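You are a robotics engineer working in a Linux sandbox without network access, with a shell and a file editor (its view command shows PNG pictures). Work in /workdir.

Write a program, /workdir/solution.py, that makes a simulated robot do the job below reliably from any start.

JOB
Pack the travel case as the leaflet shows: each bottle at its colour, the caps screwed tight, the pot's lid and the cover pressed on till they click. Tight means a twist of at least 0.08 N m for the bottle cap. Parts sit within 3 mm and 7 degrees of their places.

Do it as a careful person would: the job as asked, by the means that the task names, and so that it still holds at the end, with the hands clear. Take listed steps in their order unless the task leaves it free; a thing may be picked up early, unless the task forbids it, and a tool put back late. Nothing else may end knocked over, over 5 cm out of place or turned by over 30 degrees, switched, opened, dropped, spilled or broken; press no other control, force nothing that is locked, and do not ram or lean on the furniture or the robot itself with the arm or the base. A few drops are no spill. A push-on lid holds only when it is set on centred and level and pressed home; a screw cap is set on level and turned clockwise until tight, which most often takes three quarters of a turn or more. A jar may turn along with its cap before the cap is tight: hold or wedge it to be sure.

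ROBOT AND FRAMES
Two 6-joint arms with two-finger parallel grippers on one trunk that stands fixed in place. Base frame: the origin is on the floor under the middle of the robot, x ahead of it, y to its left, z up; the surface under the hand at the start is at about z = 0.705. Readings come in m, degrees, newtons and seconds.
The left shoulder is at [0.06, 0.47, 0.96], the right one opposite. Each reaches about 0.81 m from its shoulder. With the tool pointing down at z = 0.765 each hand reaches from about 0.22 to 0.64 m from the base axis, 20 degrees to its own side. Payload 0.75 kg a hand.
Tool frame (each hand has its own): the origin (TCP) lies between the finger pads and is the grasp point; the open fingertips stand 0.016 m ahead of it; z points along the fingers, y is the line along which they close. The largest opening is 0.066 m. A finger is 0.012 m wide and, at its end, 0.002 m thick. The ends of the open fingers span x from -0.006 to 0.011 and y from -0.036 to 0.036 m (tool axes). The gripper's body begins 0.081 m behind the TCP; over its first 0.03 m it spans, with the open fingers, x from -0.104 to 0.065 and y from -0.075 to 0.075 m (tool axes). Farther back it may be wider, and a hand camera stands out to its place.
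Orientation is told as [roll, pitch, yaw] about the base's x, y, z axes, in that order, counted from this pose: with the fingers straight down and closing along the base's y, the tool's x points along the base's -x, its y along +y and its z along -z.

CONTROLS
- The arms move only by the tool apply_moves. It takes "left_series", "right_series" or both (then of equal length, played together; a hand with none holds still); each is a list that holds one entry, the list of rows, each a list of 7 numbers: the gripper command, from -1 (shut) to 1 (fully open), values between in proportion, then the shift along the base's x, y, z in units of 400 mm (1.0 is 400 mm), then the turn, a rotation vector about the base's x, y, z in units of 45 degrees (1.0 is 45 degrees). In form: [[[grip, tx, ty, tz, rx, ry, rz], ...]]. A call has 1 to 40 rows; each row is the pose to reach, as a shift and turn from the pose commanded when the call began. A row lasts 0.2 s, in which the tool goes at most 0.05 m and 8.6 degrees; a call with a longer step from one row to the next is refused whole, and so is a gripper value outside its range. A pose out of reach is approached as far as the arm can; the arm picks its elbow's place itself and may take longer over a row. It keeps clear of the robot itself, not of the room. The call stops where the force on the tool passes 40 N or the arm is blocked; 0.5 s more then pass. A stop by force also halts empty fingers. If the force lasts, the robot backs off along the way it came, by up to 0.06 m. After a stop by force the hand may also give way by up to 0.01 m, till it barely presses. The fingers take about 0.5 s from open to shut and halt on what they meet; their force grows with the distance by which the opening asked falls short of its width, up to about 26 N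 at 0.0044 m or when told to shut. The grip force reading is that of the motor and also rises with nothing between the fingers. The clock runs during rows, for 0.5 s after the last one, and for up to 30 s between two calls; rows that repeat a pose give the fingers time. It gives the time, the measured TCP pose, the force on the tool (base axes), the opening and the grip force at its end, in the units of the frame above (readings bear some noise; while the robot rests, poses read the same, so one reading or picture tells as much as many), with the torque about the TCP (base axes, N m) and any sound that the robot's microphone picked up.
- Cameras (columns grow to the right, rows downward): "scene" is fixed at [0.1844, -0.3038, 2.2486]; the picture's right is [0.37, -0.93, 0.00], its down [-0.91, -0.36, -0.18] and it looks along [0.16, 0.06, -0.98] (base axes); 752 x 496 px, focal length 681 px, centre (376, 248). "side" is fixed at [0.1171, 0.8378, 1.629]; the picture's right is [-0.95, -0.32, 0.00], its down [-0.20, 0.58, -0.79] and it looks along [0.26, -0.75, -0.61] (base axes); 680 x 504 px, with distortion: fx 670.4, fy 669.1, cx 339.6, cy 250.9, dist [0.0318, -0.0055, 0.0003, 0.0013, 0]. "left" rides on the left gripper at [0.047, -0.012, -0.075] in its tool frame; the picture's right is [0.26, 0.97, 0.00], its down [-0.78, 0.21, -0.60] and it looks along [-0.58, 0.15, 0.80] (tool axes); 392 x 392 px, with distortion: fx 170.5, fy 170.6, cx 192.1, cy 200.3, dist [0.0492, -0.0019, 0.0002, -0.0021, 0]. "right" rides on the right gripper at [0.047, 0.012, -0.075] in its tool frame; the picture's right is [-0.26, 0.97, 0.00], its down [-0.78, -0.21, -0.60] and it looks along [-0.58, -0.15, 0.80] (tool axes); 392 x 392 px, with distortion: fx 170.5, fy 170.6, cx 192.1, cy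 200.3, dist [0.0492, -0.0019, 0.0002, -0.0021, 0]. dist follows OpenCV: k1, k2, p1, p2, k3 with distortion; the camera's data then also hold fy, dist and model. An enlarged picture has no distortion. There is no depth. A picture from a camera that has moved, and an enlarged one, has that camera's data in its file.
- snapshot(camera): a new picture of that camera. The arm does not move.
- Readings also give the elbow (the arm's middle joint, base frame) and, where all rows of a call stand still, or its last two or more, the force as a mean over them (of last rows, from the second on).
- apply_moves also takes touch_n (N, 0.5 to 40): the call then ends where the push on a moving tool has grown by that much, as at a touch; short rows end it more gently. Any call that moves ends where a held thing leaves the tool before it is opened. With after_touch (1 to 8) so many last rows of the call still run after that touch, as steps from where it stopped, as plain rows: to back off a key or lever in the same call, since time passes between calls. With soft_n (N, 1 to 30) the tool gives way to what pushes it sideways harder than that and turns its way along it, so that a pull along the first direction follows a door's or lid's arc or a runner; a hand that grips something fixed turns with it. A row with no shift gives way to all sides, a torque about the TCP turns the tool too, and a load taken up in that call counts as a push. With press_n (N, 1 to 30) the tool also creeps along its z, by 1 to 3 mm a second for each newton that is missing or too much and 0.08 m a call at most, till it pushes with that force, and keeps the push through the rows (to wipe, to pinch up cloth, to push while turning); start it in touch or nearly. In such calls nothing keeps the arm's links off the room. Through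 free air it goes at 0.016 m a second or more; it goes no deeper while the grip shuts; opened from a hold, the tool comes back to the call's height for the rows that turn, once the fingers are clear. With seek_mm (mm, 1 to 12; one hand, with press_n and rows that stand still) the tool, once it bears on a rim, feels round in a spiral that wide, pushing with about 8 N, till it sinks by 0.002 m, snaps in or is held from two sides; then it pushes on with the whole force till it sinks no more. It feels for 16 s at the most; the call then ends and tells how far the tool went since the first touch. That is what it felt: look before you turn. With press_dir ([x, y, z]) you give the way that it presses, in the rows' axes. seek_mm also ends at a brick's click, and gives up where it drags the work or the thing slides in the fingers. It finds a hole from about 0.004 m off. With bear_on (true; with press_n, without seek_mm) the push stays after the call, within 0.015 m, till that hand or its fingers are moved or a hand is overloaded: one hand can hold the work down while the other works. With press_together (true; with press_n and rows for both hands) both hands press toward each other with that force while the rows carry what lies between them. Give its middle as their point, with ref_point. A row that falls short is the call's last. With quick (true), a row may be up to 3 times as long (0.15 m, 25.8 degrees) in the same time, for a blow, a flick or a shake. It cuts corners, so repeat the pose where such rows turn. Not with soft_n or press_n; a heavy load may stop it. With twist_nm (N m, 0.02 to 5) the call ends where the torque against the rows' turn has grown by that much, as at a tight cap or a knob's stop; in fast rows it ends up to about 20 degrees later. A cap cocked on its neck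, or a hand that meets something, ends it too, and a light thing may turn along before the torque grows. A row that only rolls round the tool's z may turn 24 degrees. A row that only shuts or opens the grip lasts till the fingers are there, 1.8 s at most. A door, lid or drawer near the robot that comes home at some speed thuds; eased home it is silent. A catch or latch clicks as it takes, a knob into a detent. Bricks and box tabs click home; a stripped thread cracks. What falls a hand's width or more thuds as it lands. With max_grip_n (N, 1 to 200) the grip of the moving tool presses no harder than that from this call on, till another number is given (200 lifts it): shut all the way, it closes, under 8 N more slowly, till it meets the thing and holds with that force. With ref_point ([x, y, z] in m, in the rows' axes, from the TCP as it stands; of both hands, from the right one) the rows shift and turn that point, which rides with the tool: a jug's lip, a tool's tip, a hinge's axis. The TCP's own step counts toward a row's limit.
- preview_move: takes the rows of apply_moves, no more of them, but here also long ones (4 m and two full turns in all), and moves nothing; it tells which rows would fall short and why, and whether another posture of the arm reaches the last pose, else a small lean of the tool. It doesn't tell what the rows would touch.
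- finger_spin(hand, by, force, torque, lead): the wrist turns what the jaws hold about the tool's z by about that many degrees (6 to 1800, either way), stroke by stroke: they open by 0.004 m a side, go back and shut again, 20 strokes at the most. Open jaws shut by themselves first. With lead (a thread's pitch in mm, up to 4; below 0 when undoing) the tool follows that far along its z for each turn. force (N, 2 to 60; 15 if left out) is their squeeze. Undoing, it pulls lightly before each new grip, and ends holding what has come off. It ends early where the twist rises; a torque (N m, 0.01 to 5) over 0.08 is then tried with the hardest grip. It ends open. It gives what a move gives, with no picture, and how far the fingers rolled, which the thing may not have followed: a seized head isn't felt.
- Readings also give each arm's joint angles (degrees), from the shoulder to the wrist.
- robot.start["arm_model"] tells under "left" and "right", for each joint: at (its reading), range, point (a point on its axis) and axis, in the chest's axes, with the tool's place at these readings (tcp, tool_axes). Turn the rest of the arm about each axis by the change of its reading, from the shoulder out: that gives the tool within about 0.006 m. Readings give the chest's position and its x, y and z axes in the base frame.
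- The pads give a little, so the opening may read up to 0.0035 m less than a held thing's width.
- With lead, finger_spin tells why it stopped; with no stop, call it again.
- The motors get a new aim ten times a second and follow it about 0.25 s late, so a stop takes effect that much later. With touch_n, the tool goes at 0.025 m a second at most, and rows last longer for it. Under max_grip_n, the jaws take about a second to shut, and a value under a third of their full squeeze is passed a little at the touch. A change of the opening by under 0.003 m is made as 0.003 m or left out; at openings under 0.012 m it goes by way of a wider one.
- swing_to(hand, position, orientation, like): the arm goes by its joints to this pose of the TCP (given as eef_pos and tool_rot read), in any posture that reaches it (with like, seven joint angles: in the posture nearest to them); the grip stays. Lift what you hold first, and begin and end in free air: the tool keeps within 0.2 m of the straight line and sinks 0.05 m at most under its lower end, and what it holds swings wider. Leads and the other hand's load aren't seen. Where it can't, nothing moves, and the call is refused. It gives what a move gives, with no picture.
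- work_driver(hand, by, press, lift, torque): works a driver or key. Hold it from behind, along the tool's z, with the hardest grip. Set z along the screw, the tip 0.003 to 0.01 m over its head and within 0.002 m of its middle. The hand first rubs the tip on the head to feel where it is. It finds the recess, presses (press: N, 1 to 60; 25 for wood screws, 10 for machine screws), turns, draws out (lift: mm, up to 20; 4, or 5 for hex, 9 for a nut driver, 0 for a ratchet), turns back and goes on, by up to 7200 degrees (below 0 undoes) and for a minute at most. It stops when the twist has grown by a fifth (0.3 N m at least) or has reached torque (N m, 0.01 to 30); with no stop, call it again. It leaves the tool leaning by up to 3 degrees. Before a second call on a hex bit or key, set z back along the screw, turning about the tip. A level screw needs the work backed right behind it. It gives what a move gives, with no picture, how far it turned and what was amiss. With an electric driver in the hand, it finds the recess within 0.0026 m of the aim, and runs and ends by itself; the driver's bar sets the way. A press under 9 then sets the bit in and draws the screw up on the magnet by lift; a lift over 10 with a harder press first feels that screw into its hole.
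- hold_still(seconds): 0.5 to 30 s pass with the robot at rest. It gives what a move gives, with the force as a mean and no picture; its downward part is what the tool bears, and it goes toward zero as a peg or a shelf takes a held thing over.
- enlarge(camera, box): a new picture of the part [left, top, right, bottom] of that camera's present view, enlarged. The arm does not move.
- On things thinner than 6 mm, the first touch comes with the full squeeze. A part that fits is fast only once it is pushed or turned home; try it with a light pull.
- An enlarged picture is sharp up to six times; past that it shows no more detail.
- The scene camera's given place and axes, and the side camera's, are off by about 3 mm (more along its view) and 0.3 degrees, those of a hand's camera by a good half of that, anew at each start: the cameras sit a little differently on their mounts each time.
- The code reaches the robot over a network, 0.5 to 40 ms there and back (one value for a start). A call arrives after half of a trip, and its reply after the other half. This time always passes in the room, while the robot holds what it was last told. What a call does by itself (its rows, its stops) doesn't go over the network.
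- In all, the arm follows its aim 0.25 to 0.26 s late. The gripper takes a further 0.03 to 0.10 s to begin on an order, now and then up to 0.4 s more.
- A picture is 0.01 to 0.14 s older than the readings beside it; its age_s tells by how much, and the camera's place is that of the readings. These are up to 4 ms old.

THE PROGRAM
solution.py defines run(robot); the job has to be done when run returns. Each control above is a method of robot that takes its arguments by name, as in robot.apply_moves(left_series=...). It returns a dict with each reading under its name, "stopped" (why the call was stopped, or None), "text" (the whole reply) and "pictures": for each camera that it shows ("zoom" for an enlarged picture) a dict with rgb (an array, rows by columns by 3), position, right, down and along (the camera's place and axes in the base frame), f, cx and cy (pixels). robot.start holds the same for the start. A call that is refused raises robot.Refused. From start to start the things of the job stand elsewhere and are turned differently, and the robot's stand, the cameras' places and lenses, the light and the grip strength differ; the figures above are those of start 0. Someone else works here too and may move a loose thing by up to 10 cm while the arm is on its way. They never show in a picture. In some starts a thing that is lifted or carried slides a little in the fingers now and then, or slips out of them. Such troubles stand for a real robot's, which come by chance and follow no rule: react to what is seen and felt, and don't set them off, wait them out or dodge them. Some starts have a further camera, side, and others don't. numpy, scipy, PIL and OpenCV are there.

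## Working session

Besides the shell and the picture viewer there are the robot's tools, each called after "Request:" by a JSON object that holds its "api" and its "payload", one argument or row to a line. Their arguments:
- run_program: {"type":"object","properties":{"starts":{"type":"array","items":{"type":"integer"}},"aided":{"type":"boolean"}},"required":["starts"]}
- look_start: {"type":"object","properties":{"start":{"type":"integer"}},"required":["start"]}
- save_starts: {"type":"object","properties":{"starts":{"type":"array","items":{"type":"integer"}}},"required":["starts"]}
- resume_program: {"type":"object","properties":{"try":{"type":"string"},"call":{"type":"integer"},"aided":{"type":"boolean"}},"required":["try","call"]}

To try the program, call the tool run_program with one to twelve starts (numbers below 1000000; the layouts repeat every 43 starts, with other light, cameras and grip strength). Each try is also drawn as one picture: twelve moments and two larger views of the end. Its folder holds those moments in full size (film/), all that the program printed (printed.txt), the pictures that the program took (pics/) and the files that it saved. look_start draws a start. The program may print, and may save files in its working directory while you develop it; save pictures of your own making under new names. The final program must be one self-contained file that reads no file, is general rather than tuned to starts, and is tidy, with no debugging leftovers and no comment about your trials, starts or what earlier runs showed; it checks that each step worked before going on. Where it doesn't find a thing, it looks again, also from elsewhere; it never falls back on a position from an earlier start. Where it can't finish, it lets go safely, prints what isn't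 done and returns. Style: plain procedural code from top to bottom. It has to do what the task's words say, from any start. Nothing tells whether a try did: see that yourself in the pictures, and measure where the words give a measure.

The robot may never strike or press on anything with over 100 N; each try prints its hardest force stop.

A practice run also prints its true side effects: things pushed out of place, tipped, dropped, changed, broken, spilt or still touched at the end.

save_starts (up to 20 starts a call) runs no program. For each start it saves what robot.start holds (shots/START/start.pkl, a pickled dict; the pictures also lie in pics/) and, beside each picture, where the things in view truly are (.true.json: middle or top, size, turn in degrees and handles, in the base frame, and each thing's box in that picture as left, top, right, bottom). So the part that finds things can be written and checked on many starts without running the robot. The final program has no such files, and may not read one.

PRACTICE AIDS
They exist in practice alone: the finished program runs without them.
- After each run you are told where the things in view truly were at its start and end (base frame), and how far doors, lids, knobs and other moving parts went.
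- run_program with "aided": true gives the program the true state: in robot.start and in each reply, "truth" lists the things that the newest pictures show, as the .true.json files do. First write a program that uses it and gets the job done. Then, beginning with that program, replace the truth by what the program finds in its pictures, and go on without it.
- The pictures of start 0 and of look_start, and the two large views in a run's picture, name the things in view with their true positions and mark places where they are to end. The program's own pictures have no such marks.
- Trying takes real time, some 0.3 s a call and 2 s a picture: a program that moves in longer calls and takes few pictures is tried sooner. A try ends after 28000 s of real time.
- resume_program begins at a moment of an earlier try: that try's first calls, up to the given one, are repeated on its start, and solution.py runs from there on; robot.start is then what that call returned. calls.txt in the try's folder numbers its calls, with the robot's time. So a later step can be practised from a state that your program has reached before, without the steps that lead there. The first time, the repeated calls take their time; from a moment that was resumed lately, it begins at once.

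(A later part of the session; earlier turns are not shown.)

```bash
cd /workdir && cat src/a_arm.py src/b_shapes.py
```

```text
"""Packs the travel case: bottles, caps, pot, lid, soap and cover, in the leaflet's order."""
from types import SimpleNamespace as Record

import cv2
import numpy as np
from scipy.spatial import ConvexHull
from scipy.spatial.transform import Rotation

# ---------------------------------------------------------------- arm model

UP = np.array([0.0, 0.0, 1.0])
DOWN = np.diag([-1.0, 1.0, -1.0])
FLANGE = np.array([[0, 0, 1.0], [0, 1, 0], [-1, 0, 0]])
UPPER, UPPER_BEND = np.hypot(0.05955, 0.3), np.arctan2(0.05955, 0.3)
FORE, HAND = 0.3, 0.1997
LOW = np.radians([-170, -100, 24, -170, 12, -170])
HIGH = np.radians([170, 68, 170, 170, 122, 170])
SLACK = np.radians([0.11, 1.1, 0.33, 0.03, 0.1, 0.14])    # how far friction lets a joint trail
STIFFNESS = np.array([45.0, 100, 210, 45, 45, 11])          # N m per radian
FULL_OPEN = 0.066

world = Record(robot=None, reading=None, arms={}, things={})


class Trouble(Exception):
    """A step did not work out."""


def turn(vector):
    return Rotation.from_rotvec(vector).as_matrix()


def about(axis, angle):
    c, s = np.cos(angle), np.sin(angle)
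    i, j = (axis + 1) % 3, (axis + 2) % 3
    R = np.eye(3)
    R[i, i], R[i, j], R[j, i], R[j, j] = c, -s, s, c
    return R


def turn_between(R0, R1):
    return Rotation.from_matrix(R1 @ R0.T).as_rotvec()


def norm(vector):
    return np.linalg.norm(vector, axis=-1)


def chain(arm, q):
    """Tool position, tool axes, Jacobian and joint places of the ideal arm."""
    A = about(2, q[0])
    B = A @ about(1, q[1] + q[2] - np.pi / 2)
    C = B @ about(0, q[3])
    D = C @ about(1, q[4])
    R = D @ about(0, q[5]) @ FLANGE
    elbow = arm.shoulder + A @ about(1, q[1] + UPPER_BEND)[:, 2] * UPPER
    wrist = elbow + FORE * B[:, 0]
    p = wrist + HAND * R[:, 2]
    axes = np.array([UP, A[:, 1], A[:, 1], B[:, 0], C[:, 1], D[:, 0]])
    places = np.array([arm.shoulder, arm.shoulder, elbow, wrist, wrist, wrist])
    return p, R, np.hstack([np.cross(axes, p - places), axes]).T, places


def tool(arm, q=None):
    """The true pose of the tool at these joint readings (default: the present ones)."""
    p, R = chain(arm, (arm.q if q is None else q) + arm.error[:6])[:2]
    return p + arm.error[6:9], R


def joints(arm, p, R):
    """The joint readings that give this true tool pose, or None where it is out of reach."""
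    x, y, z = p - arm.error[6:9] - HAND * R[:, 2] - arm.shoulder
    cosine = (x * x + y * y + z * z - UPPER ** 2 - FORE ** 2) / (2 * UPPER * FORE)
    if abs(cosine) > 1:
        return None
    bend = np.arccos(cosine)
    lean = np.arctan2(np.hypot(x, y), z) - np.arctan2(FORE * np.sin(bend), UPPER + FORE * cosine)
    waist = np.arctan2(y, x)
    M = (about(2, waist) @ about(1, lean + bend - np.pi / 2)).T @ R @ FLANGE.T
    q = np.array([waist, lean - UPPER_BEND, bend + UPPER_BEND, np.arctan2(M[1, 0], -M[2, 0]),
                  np.arccos(np.clip(M[0, 0], -1, 1)), np.arctan2(M[0, 1], M[0, 2])]) - arm.error[:6]
    return q if (q > LOW).all() and (q < HIGH).all() else None


def line(arm, start, end, gap=0.01):
    """Joint readings along the straight way between two tool poses, or None."""
    spin = turn_between(start[1], end[1])
    count = int(max(norm(end[0] - start[0]) / gap, norm(spin) / 0.1)) + 1
    way = [joints(arm, start[0] + (end[0] - start[0]) * s, turn(spin * s) @ start[1])
           for s in np.arange(count + 1) / count]
    if any(q is None for q in way) or abs(np.diff(way, axis=0)).max() > 0.6:
        return None
    return way[1:]


# ---------------------------------------------------------------- moving

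def take_reading(reading):
    """Keeps a reply; the coarse joint angles are sharpened with the finer tool position."""
    world.reading = reading
    for arm in world.arms.values():
        q = np.radians(np.delete(reading[arm.name + "_joint angles"], 2)) * arm.signs
        p, _, J, _ = chain(arm, q)
        J = J[:3]
        arm.q = q + J.T @ np.linalg.solve(J @ J.T + 0.004 * np.eye(3), reading[arm.name + "_eef_pos"] - p)
        arm.width = reading[arm.name + "_width"]
    return reading


def command_for(arm, q):
    """The joint command under which the arm rests at q: it makes up for sag, friction and push."""
    sag = np.radians([0, -0.8, 0.2, 0, -0.4, 0] + np.sin(q[1] + UPPER_BEND) * np.array([0, -0.85, -0.95, 0, 0.6, 0]))
    return q + sag + SLACK * arm.slack + arm.trim + arm.push


def play(arm, commands, pace=0.04, rest=0, **options):
    """Sends joint commands as rows. False if the robot stopped them."""
    poses = [chain(arm, arm.command)[:2]]
    for q0, q1 in zip([arm.command] + commands, commands):
        p, R = chain(arm, q1)[:2]
        spin = max(norm(turn_between(poses[-1][1], R)), abs(q1 - q0).max())
        count = int(1.15 * max(norm(p - poses[-1][0]) / pace, spin / 0.15)) + 1
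        poses += [chain(arm, q0 + (q1 - q0) * (i + 1) / count)[:2] for i in range(count)]
    poses += poses[-1:] * rest
    arm.command = commands[-1]
    grip = 2 * arm.opening / FULL_OPEN - 1
    for first in range(0, len(poses) - 1, 40):
        p0, R0 = poses[first]
        rows = [[grip, *((p - p0) / 0.4), *(np.degrees(turn_between(R0, R)) / 45)]
                for p, R in poses[first + 1:first + 41]]
        series = {arm.name + "_series": [np.array(rows).tolist()]}
        if take_reading(world.robot.apply_moves(**series, **options))["stopped"]:
            lose_track(arm)
            return False
    return True


def lose_track(arm):
    """After the robot has changed the command by itself, takes it to be where the arm rests."""
    arm.slack, arm.trim, arm.push = np.zeros((3, 6))
    arm.goal, arm.command, arm.tracked = arm.q, command_for(arm, arm.q), False


def regain_track(arm):
    """In free air, sets the command to a known pose close by."""
    if not arm.tracked:
        p, R = chain(arm, arm.command)[:2]
        take_reading(world.robot.swing_to(
            hand=arm.name, position=p.tolist(), like=list(world.reading[arm.name + "_joint angles"]),
            orientation=Rotation.from_matrix(R @ DOWN).as_euler("xyz", degrees=True).tolist()))
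        arm.trim, arm.tracked = np.zeros(6), True


def follow(arm, way, **options):
    """Leads the joints through a list of readings, taking up each joint's slack as it turns round."""
    commands = []
    for q in way:
        before = arm.slack
        arm.slack = np.where(abs(q - arm.goal) > 5e-4, np.sign(q - arm.goal), before)
        if not commands and arm.slack[1] != before[1]:
            commands.append(command_for(arm, arm.goal))
        arm.goal = q
        commands.append(command_for(arm, q))
    return play(arm, commands, **options)


def miss(arm):
    """By how much the tool misses its goal: shift and turn."""
    (p, R), (p1, R1) = tool(arm), tool(arm, arm.goal)
    return np.r_[p1 - p, turn_between(R, R1)]


def settle(arm, across=0.0006, height=0.0015, tilt=0.012, ahead=0.0):
    """Corrects the arm, by the wrist where that will do, till the point `ahead` of the TCP is at its goal."""
    for _ in range(10):
        error, (_, R, J, _) = miss(arm), chain(arm, arm.q)
        error[:3] += np.cross(error[3:], ahead * R[:, 2])
        J[:3] += np.cross(J[3:].T, ahead * R[:, 2]).T
        if norm(error[:2]) < across and abs(error[2]) < height and norm(error[3:]) < tilt:
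            return True
        weight = 1 / np.array([across, across, height, tilt, tilt, tilt])
        J, error = J * weight[:, None], error * weight
        step = np.linalg.solve(J.T @ J + np.diag([150.0, 300, 100, 50, 50, 50]) ** 2, J.T @ error)
        wanted = abs(step) > np.radians([0.05, 0.08, 0.12, 0.1, 0.1, 0.2])
        arm.slack = np.where(wanted, np.sign(step), arm.slack)
        arm.trim = arm.trim + 0.85 * step
        play(arm, [command_for(arm, arm.goal)])
    return False


def set_opening(arm, opening, **options):
    arm.opening = float(np.clip(opening, 0, FULL_OPEN))
    play(arm, [arm.command], rest=3, **options)


def set_push(arm, force, seconds=1.0):
    """Loads the soft joints so that a tool in touch pushes with this force and keeps its tilt."""
    arm.push = chain(arm, arm.q)[2][:3].T @ force / STIFFNESS
    return play(arm, list(np.linspace(arm.command, command_for(arm, arm.goal), int(seconds / 0.2) + 1)[1:]))

# ---------------------------------------------------------------- shapes
# A thing is a pose (origin: middle of its foot) and a few convex pieces.

TABLE_Z, BOARD_Z, CASE_TOP = 0.705, 0.711, 0.030


def ring(radius, z, count=32):
    angle = np.arange(count) * 2 * np.pi / count
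    return np.c_[radius * np.cos(angle), radius * np.sin(angle), np.full(count, z)]


def plate(x0, x1, y0, y1, z):
    return np.array([[x0, y0, z], [x1, y0, z], [x1, y1, z], [x0, y1, z]])


def piece(*sections):
    corners = np.unique(np.vstack(sections), axis=0)
    hull = ConvexHull(corners)
    return Record(corners=corners, faces=corners[hull.simplices], planes=np.unique(hull.equations.round(7), axis=0))


def skin(pieces, gap):
    """Points about `gap` apart on the surface of the pieces."""
    points = []
    for face in np.vstack([part.faces for part in pieces]):
        n = int(norm(face - np.roll(face, 1, 0)).max() / gap * 1.5) + 1
        points += [np.array([i, j, n - i - j]) @ face / n for i in range(n + 1) for j in range(n + 1 - i)]
    corners = np.vstack([part.corners for part in pieces])
    points = np.vstack([corners, points])
    keep = np.unique((points / gap).round(), axis=0, return_index=True)[1]
    return points[np.union1d(keep, np.arange(len(corners)))]


def block(half_x, half_y, z0, z1, bevel=0.0):
    return piece(*(plate(x - half_x, half_x - x, y - half_y, half_y - y, height)
                   for x, y, z in bevel * (1 - np.eye(3)) for height in (z0 + z, z1 - z)))


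def drum(*profile):
    return piece(*(ring(radius, z) for radius, z in profile))


SHAPES = {
    "board": [block(0.26, 0.16, -0.006, 0)],
    "case": [block(0.104, 0.028, 0, 0.018, 0.0006), block(0.1005, 0.0242, 0.014, CASE_TOP, 0.0006)],
    "bottle": [drum((0.015, 0), (0.016, 0.001), (0.016, 0.0607), (0.0122, 0.066)),
               drum((0.0084, 0.066), (0.0084, 0.0755), (0.0076, 0.078))],
    "cap": [drum((0.0126, 0), (0.0126, 0.017), (0.0116, 0.018))],
    "pot": [drum((0.017, 0), (0.019, 0.002), (0.019, 0.028)), drum((0.016, 0.028), (0.016, 0.034), (0.0146, 0.036))],
    "lid": [drum((0.019, 0), (0.019, 0.0123), (0.0183, 0.013))],
    "soap": [block(0.011, 0.018, 0, 0.056, 0.0013)],
    "cover": [piece(plate(-0.104, 0.104, -0.028, 0.028, 0), block(0.104, 0.028, 0, 0.0823, 0.002).corners),
              block(0.025, 0.007, 0.082, 0.096, 0.002)],
    "leaflet": [piece(plate(-0.21, 0.21, -0.0965, 0.0965, 0), plate(-0.21, 0.21, 0.085, 0.0965, 0.265))],
    "deck": [block(0.17, 0.62, -0.07, 0)],
}
PLACES = {"pink": -0.079, "yellow": -0.041, "green": -0.003, "orange": 0.039, "purple": 0.080}

# The finger on the +y side with its inner face at y = 0: blade and mount.
FINGER = [piece(plate(-0.0018, 0.008, 0, 0.0019, 0.016), plate(-0.023, 0.0206, 0.0057, 0.0277, -0.045)),
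          piece(plate(-0.023, 0.021, 0.005, 0.028, -0.043), plate(-0.026, 0.03, 0.002, 0.04, -0.056),
                plate(-0.026, 0.03, 0.002, 0.04, -0.081))]
# The gripper's rail, the bracket on either side of it and the wrist.
PALM = [piece(*(plate(-0.03, 0.035, -0.075, 0.075, z) for z in (-0.081, -0.108))),
        piece(*(plate(0.03, 0.066, -0.035, 0.035, z) for z in (-0.072, -0.112))),
        piece(plate(-0.062, -0.06, -0.024, 0.024, -0.112), plate(-0.106, -0.102, -0.024, 0.024, -0.094),
              plate(-0.12, -0.03, -0.027, 0.027, -0.14)),
        block(0.032, 0.036, -0.23, -0.108)]
FINGER_SKIN, PALM_SKIN = np.vstack([skin(FINGER[:1], 0.006), skin(FINGER[1:], 0.015)]), skin(PALM, 0.018)
SKINS = {kind: skin(SHAPES[kind], 0.012) for kind in SHAPES if kind not in ("board", "leaflet", "deck")}


def new_thing(kind, colour, p, R):
    return Record(kind=kind, colour=colour, p=np.array(p, float), R=R, pieces=SHAPES[kind], packed=False)


def moved(thing, p, R):
    return Record(**{**vars(thing), "p": p, "R": R})


def fingers(p, R, width):
    """The two fingers of a tool at this pose, as things."""
    return [Record(kind="finger", colour="dark", p=p + side * R[:, 1] * width / 2, R=R * [1, side, 1], pieces=FINGER)
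            for side in (1, -1)]


def placed(thing, points):
    return points @ thing.R.T + thing.p


def distance(thing, points):
    """How far the points lie outside the thing (below zero: inside)."""
    local = (points - thing.p) @ thing.R
    return np.min([(local @ part.planes[:, :3].T + part.planes[:, 3]).max(-1) for part in thing.pieces], axis=0)


def hides(thing, eye, points, margin):
    """Which points the thing, grown by the margin, hides from the eye."""
    start, rays = (eye - thing.p) @ thing.R, (points - eye) @ thing.R
    hidden = np.zeros(len(points), bool)
    for part in thing.pieces:
        rate = rays @ part.planes[:, :3].T
        crossing = (margin - part.planes[:, 3] - part.planes[:, :3] @ start) / (rate + 1e-12)
        enter = np.where(rate < 0, crossing, 0).max(1)
        hidden |= (enter < np.where(rate >= 0, crossing, 9).min(1)) & (enter < 1)
    return hidden
```

```bash
cd /workdir && cat src/c_vision.py src/e_route.py
```

```text
# ---------------------------------------------------------------- seeing

# Hue angle, its tolerance and the least saturation, in the plane of log(R/G) and log(B/G).
HUES = {"blue": (125, 30, 0.30), "pink": (20, 26, 0.25), "purple": (66, 23, 0.22),
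        "yellow": (-82, 17, 0.55), "orange": (-50, 18, 0.5), "green": (-148, 31, 0.35)}


def view_from(picture, arm=None):
    """A picture without distortion and its camera; a hand's camera is put where the calibration has it."""
    image, f = picture["rgb"].astype(np.float32), picture["f"]
    centre = np.array([picture["cx"], picture["cy"]]) - 0.5
    if "dist" in picture:
        lens = np.array([[f, 0, centre[0]], [0, picture["fy"], centre[1]], [0, 0, 1]])
        f *= 1 + max(0, picture["dist"][0]) * (norm(centre) / f) ** 2 * 0.8
        plain = np.array([[f, 0, centre[0]], [0, f, centre[1]], [0, 0, 1]])
        maps = cv2.initUndistortRectifyMap(lens, np.array(picture["dist"]), None, plain, image.shape[1::-1], cv2.CV_32FC1)
        image = np.clip(cv2.remap(image, *maps, cv2.INTER_CUBIC, borderMode=cv2.BORDER_REPLICATE), 0, 255)
    axes = Rotation.from_matrix(np.array([picture[k] for k in ("right", "down", "along")]).T).as_matrix()
    view = Record(image=image, f=f, centre=centre, p=np.array(picture["position"], float), R=axes, arm=arm, fingers=[],
                  lens=(picture["f"], picture.get("dist", [0])[0]))
    if arm:
        p, R = chain(arm, arm.q)[:2]
        view.q, view.width, view.mount = arm.q, arm.width, ((view.p - p) @ R, R.T @ view.R)
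        mount_camera(view)
    return view


def mount_camera(view):
    p, R = tool(view.arm, view.q)
    view.p, view.R = p + R @ (view.mount[0] + view.arm.error[9:]), R @ view.mount[1]
    view.fingers = fingers(p, R, view.width)


def project(view, points):
    local = (points - view.p) @ view.R
    return view.centre + view.f * local[..., :2] / np.maximum(local[..., 2:], 1e-3)


def sample(image, pixels):
    flat = pixels.astype(np.float32).reshape(-1, pixels.shape[-2], 2)
    found = cv2.remap(image, flat[..., 0], flat[..., 1], cv2.INTER_LINEAR)
    return found.reshape(pixels.shape[:-1] + image.shape[2:])


def in_sight(view, points, blockers, margin=0.002):
    pixels, size = project(view, points), np.array(view.image.shape[1::-1])
    seen = ((points - view.p) @ view.R[:, 2] > 0.02) & (pixels > 3).all(1) & (pixels < size - 4).all(1)
    for thing in blockers:
        if seen.any():
            seen[seen] = ~hides(thing, view.p, points[seen], margin)
    return seen


def ramp(value, low, high):
    return np.clip((value - low) / (high - low), 0, 1)


def likeness(rgb, colour):
    """How well pixels fit a colour, from 0 to 1."""
    logs = np.log(rgb + 4)
    red, blue = logs[..., 0] - logs[..., 1], logs[..., 2] - logs[..., 1]
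    strength = np.hypot(red, blue)
    if colour not in HUES:
        return ramp(strength, 0.42, 0.3)
    hue, tolerance, least = HUES[colour]
    off = (np.degrees(np.arctan2(blue, red)) - hue + 180) % 360 - 180
    return np.exp(-(off / tolerance) ** 4) * ramp(strength, 0.65 * least, 1.25 * least)


def edge_likeness(inner, outer, colour):
    """How well the colours on both sides of an edge fit the outline of a thing."""
    if colour in HUES:
        return np.clip(likeness(inner, colour) - 0.8 * likeness(outer, colour), 0, 1)
    brighter = np.log((inner.sum(-1) + 12) / (outer.sum(-1) + 12))
    if colour == "white":
        return likeness(inner, colour) * (0.6 + 0.4 * ramp(brighter, 0.02, 0.4))
    if colour == "dark":
        return likeness(inner, colour) * ramp(-brighter, 0.02, 0.4)
    return np.ones(brighter.shape)


def contour(view, corners):
    """Points along the outline of the corners' hull, and the outward normals in the picture."""
    pixels = project(view, corners)
    order = cv2.convexHull(pixels.astype(np.float32), returnPoints=False)[:, 0]
    order = np.r_[order, order[0]]
    steps = np.diff(pixels[order], axis=0)
    run = np.r_[0, np.cumsum(norm(steps))]
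    along = np.linspace(0, run[-1], int(np.clip(run[-1] / 4, 24, 240)), endpoint=False)
    i = np.searchsorted(run, along, "right") - 1
    share = ((along - run[i]) / norm(steps)[i])[:, None]
    return corners[order[i]] * (1 - share) + corners[order[i + 1]] * share, steps[i, ::-1] * [1, -1] / norm(steps)[i, None]


def outlines(thing):
    """The hulls whose outlines show in a picture, each with its colour."""
    hulls = [(part.corners, thing.colour) for part in thing.pieces]
    if thing.kind == "case":
        hulls = [(np.vstack([corners for corners, _ in hulls]), "blue")]
        for colour in ("pink", "yellow", "green"):
            for y in (-0.0214, 0.0214):
                x = PLACES[colour]
                hulls.append((plate(x - 0.014, x + 0.014, y - 0.00225, y + 0.00225, CASE_TOP), colour))
    elif thing.kind == "cap":
        hulls.append((ring(0.012, 0.0177), "white"))
    elif thing.kind == "cover":
        hulls[1] = (hulls[1][0], "blue")
    elif thing.kind == "leaflet":
        hulls = [(plate(-0.21, 0.21, -0.0965, 0.0965, 0) * [1, 1, 0] + np.outer([0, 0, 0.265, 0.265], UP), "white")]
    elif thing.kind == "finger":
        hulls = hulls[:1]
    return [(placed(thing, corners), colour) for corners, colour in hulls]


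def find_edges(view, points, normals, colour, reach):
    """For each outline point, how many pixels outward the best edge lies (nan where there is none)."""
    steps = np.arange(-reach - 3, reach + 3.01, 0.5)
    across = project(view, points)[:, None] + steps[:, None] * normals[:, None]
    rgb = sum(sample(view.image, across + k * normals[:, None, ::-1] * [1, -1]) for k in (-1, 0, 1)) / 3
    count = len(steps) - 12
    inner, outer = (sum(rgb[:, k:k + count] for k in ks) / 4 for ks in (range(4), range(9, 13)))
    contrast = norm(rgb[:, 8:-4] - rgb[:, 4:-8]) / (norm(inner + outer) / 2 + 20)
    score = contrast / (contrast + 0.1) * edge_likeness(inner, outer, colour) * np.exp(-0.5 * (steps[6:-6] / reach) ** 2)
    before, here, after = contrast[:, :-2], contrast[:, 1:-1], contrast[:, 2:]
    score = score[:, 1:-1] * ((here >= before) & (here >= after) & (here > 0.04))
    best = np.arange(len(points)), score.argmax(1)
    fine = 0.25 * (before - after)[best] / ((before - 2 * here + after)[best] - 1e-9)
    return np.where(score[best] > 0.08, steps[7:-7][best[1]] + fine, np.nan)


def measure(view, thing, blockers, reach):
    """The visible outline points, their pixel offsets and how these change as a point moves."""
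    found = [np.zeros((0, 7))]
    for corners, colour in outlines(thing):
        points, normals = contour(view, corners)
        seen = in_sight(view, points, blockers)
        if thing.kind == "finger":
            seen &= (points - thing.p) @ thing.R[:, 2] > -0.025
        elif thing.kind in ("bottle", "pot"):
            seen &= ~hides(thing, view.p, 2 * points - view.p, -0.0003)
        if seen.any():
            points, normals = points[seen], normals[seen]
            local = (points - view.p) @ view.R
            slope = np.c_[normals, -(normals * local[:, :2]).sum(1) / local[:, 2]] * view.f / local[:, 2:]
            found.append(np.c_[points, slope @ view.R.T, find_edges(view, points, normals, colour, reach)])
    found = np.vstack(found)
    return found[:, :3], found[:, 3:6], found[:, 6]


def shifted(thing, twist, pivot):
    R = turn(twist[3:])
    return moved(thing, pivot + twist[:3] + R @ (thing.p - pivot), R @ thing.R)


def align(views, things, pivot, spread, reaches, others=(), start=(0, 0, 0, 0, 0, 0)):
    """The shift and turn about the pivot that lays the things' outlines on the edges in the views.

    Also gives its information matrix, and how many outline points fit of how many in sight.
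    """
    twist, prior = np.array(start, float), np.linalg.inv(spread)
    for reach in reaches:
        trial = [shifted(thing, twist, pivot) for thing in things]
        rows, offsets = [], []
        for view in views:
            for thing in trial:
                blockers = [t for t in [*trial, *others, *view.fingers]
                            if t is not thing and t.kind not in ("board", "case") and thing.kind != "finger"]
                points, slope, offset = measure(view, thing, blockers, reach)
                rows.append(np.c_[slope, np.cross(points - pivot - twist[:3], slope)])
                offsets.append(offset)
        rows, offsets = np.vstack(rows), np.hstack(offsets)
        in_view, rows, offsets = len(offsets), rows[~np.isnan(offsets)], offsets[~np.isnan(offsets)]
        step = np.zeros(6)
        for scale in np.array([4, 2, 1, 1, 1]) * max(reach / 3, 0.8):
            weight = 1 / (1 + ((offsets - rows @ step) / scale) ** 2) ** 2 / max(1, len(offsets) / 100)
            information = rows.T @ (rows * weight[:, None]) + prior
            step = np.linalg.solve(information, rows.T @ (weight * offsets) - prior @ twist)
        twist = twist + step
    return Record(twist=twist, information=information, fitting=(abs(offsets - rows @ step) < 1.2).sum(), in_view=in_view)


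def spread_of(shift, spin, axes=np.eye(3)):
    """A covariance from standard deviations (m, degrees) along the given axes."""
    frame = np.kron(np.eye(2), axes)
    return frame @ np.diag(np.r_[np.broadcast_to(shift, 3), np.radians(np.broadcast_to(spin, 3))] ** 2) @ frame.T


def snapshot(camera):
    reply = world.robot.snapshot(camera=camera)
    return view_from(reply["pictures"][camera], world.arms.get(camera))


def close_up(camera, points):
    """An enlarged view that holds the points, or None where the camera is not turned to them."""
    view, arm = world.cameras[camera], world.arms.get(camera)
    if arm:
        view.q = arm.q
        mount_camera(view)
    rays = (project(view, points) - view.centre) / view.f
    rays *= 1 + view.lens[1] * np.minimum(norm(rays), 2)[:, None] ** 2
    size = np.array(view.image.shape[1::-1])
    pixels = np.clip(view.centre + view.lens[0] * rays, 0, size)
    if np.ptp(pixels, axis=0).min() < 2:
        return None
    span = size * np.clip((np.ptp(pixels, axis=0) / size).max(), 1 / 6, 1)
    corner = np.clip((pixels.min(0) + pixels.max(0) - span) / 2, 0, size - span)
    box = [int(round(value)) for value in (*corner, *(corner + span))]
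    reply = world.robot.enlarge(camera=camera, box=box)
    return view_from(reply["pictures"]["zoom"], arm)


def corners_of(thing, margin=0.0):
    corners = np.vstack([part.corners for part in thing.pieces])
    low, high = corners.min(0) - margin, corners.max(0) + margin
    return placed(thing, np.vstack([plate(low[0], high[0], low[1], high[1], z) for z in (low[2], high[2])]))


def middle(thing):
    return corners_of(thing).mean(0)


def others_than(*things):
    return [t for t in world.things.values() if all(t is not thing for thing in things)]


def refit(view, thing, spread, doubt, others):
    """Fits a thing to a view, searching `doubt` metres round its outline. Gives the thing and the share that fits."""
    pivot = middle(thing)
    reach = int(np.clip(doubt * view.f / norm(pivot - view.p), 3, 40))
    reaches = [r for r in (reach, reach // 2, reach // 4) if r > 4] + [4, 3, 2]
    fit = align([view], [thing], pivot, spread, reaches, others)
    return shifted(thing, fit.twist, pivot), fit.fitting / max(fit.in_view, 30)


# ---------------------------------------------------------------- keeping clear

def hand_points(arm, q, width):
    """Points on the surface of the hand and along the underside of the forearm."""
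    p, R = tool(arm, q)
    blade = FINGER_SKIN + [0, width / 2, 0]
    places = chain(arm, q)[3]
    forearm = np.linspace(places[2], places[3], 10) - 0.04 * UP
    return np.vstack([np.vstack([blade, blade * [1, -1, 1], PALM_SKIN]) @ R.T + p, forearm])


def clearance(points, obstacles, floor=True):
    """The least room round the points, up to 0.04 m. The table and the board may be neared a little more."""
    room = min(0.04, points[:, 2].min() - TABLE_Z + 0.004) if floor else 0.04
    for thing in obstacles:
        if thing.kind == "board" and not floor:
            continue
        corners = corners_of(thing, 0.04)
        near = points[((points > corners.min(0)) & (points < corners.max(0))).all(1)]
        if len(near):
            room = min(room, distance(thing, near).min() + {"board": 0.004, "leaflet": -0.006}.get(thing.kind, 0))
    return room


def held_pose(arm, q=None):
    p, R = tool(arm, q)
    return moved(arm.held, p + R @ arm.hold[0], R @ arm.hold[1])


def room_at(arm, q):
    """The room round the hand, as it is now, and round what it holds."""
    points = hand_points(arm, q, arm.width)
    if arm.held:
        points = np.vstack([points, placed(held_pose(arm, q), SKINS[arm.held.kind])])
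    return clearance(points, others_than(arm.held))


def joint_steps(q0, q1):
    return list(np.linspace(q0, q1, int(abs(q1 - q0).max() / 0.12) + 2)[1:])


def way_up(arm, q, height):
    """The way straight up to a height; at the end of its reach the hand also draws in."""
    p, R = tool(arm, q)
    inward = (arm.shoulder - p) * [1, 1, 0]
    for draw in (0, 0.02, 0.05, 0.1):
        way = line(arm, (p, R), (p + max(height - p[2], 0) * UP + draw * inward / norm(inward), R), 0.025)
        if way:
            return way
    return [q]


def travel(arm, goal):
    """Moves through free air to these joint readings, as low as there is room."""
    regain_track(arm)
    start = arm.goal
    needed = min(0.018, room_at(arm, start) - 0.002, room_at(arm, goal) - 0.002)
    top = max(tool(arm, start)[0][2], tool(arm, goal)[0][2])
    for height in [0, top] + [z for z in (0.84, 0.88, 0.92, 0.97, 1.04, 1.12) if z > top]:
        rise, fall = [start] + way_up(arm, start, height), way_up(arm, goal, height)[::-1] + [goal]
        for stops in ([], [np.r_[fall[0][:3], rise[-1][3:]]], [np.r_[rise[-1][:3], fall[0][3:]]]):
            stops = [rise[-1], *stops, fall[0]]
            way = rise[1:] + [q for pair in zip(stops, stops[1:]) for q in joint_steps(*pair)] + fall[1:]
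            if all(room_at(arm, q) > needed for q in way):
                if abs(goal - start)[:3].max() > 0.2:
                    arm.trim = np.zeros(6)
                way = [q for last, q in zip([start] + way, way) if abs(q - last).max() > 1e-6] or [goal]
                if not follow(arm, way):
                    raise Trouble(f"the {arm.name} arm was stopped on its way")
                return
    raise Trouble(f"no free way for the {arm.name} arm")


def glide(arm, p, R, pace=0.012, **options):
    """Moves the tool straight to a pose."""
    way = line(arm, tool(arm, arm.goal), (p, R), pace * 0.8)
    if way is None:
        raise Trouble(f"out of reach of the {arm.name} arm")
    return follow(arm, way, **options)


def rise(arm, height, pace=0.012):
    p, R = tool(arm, arm.goal)
    return glide(arm, p + height * UP, R, pace)


def park(arm):
    """Draws the arm back to where it hides nothing from the fixed cameras."""
    R = about(2, 0.4 * arm.side)
    travel(arm, joints(arm, arm.shoulder + R @ [0.25, 0, 0.19], R @ DOWN))
```

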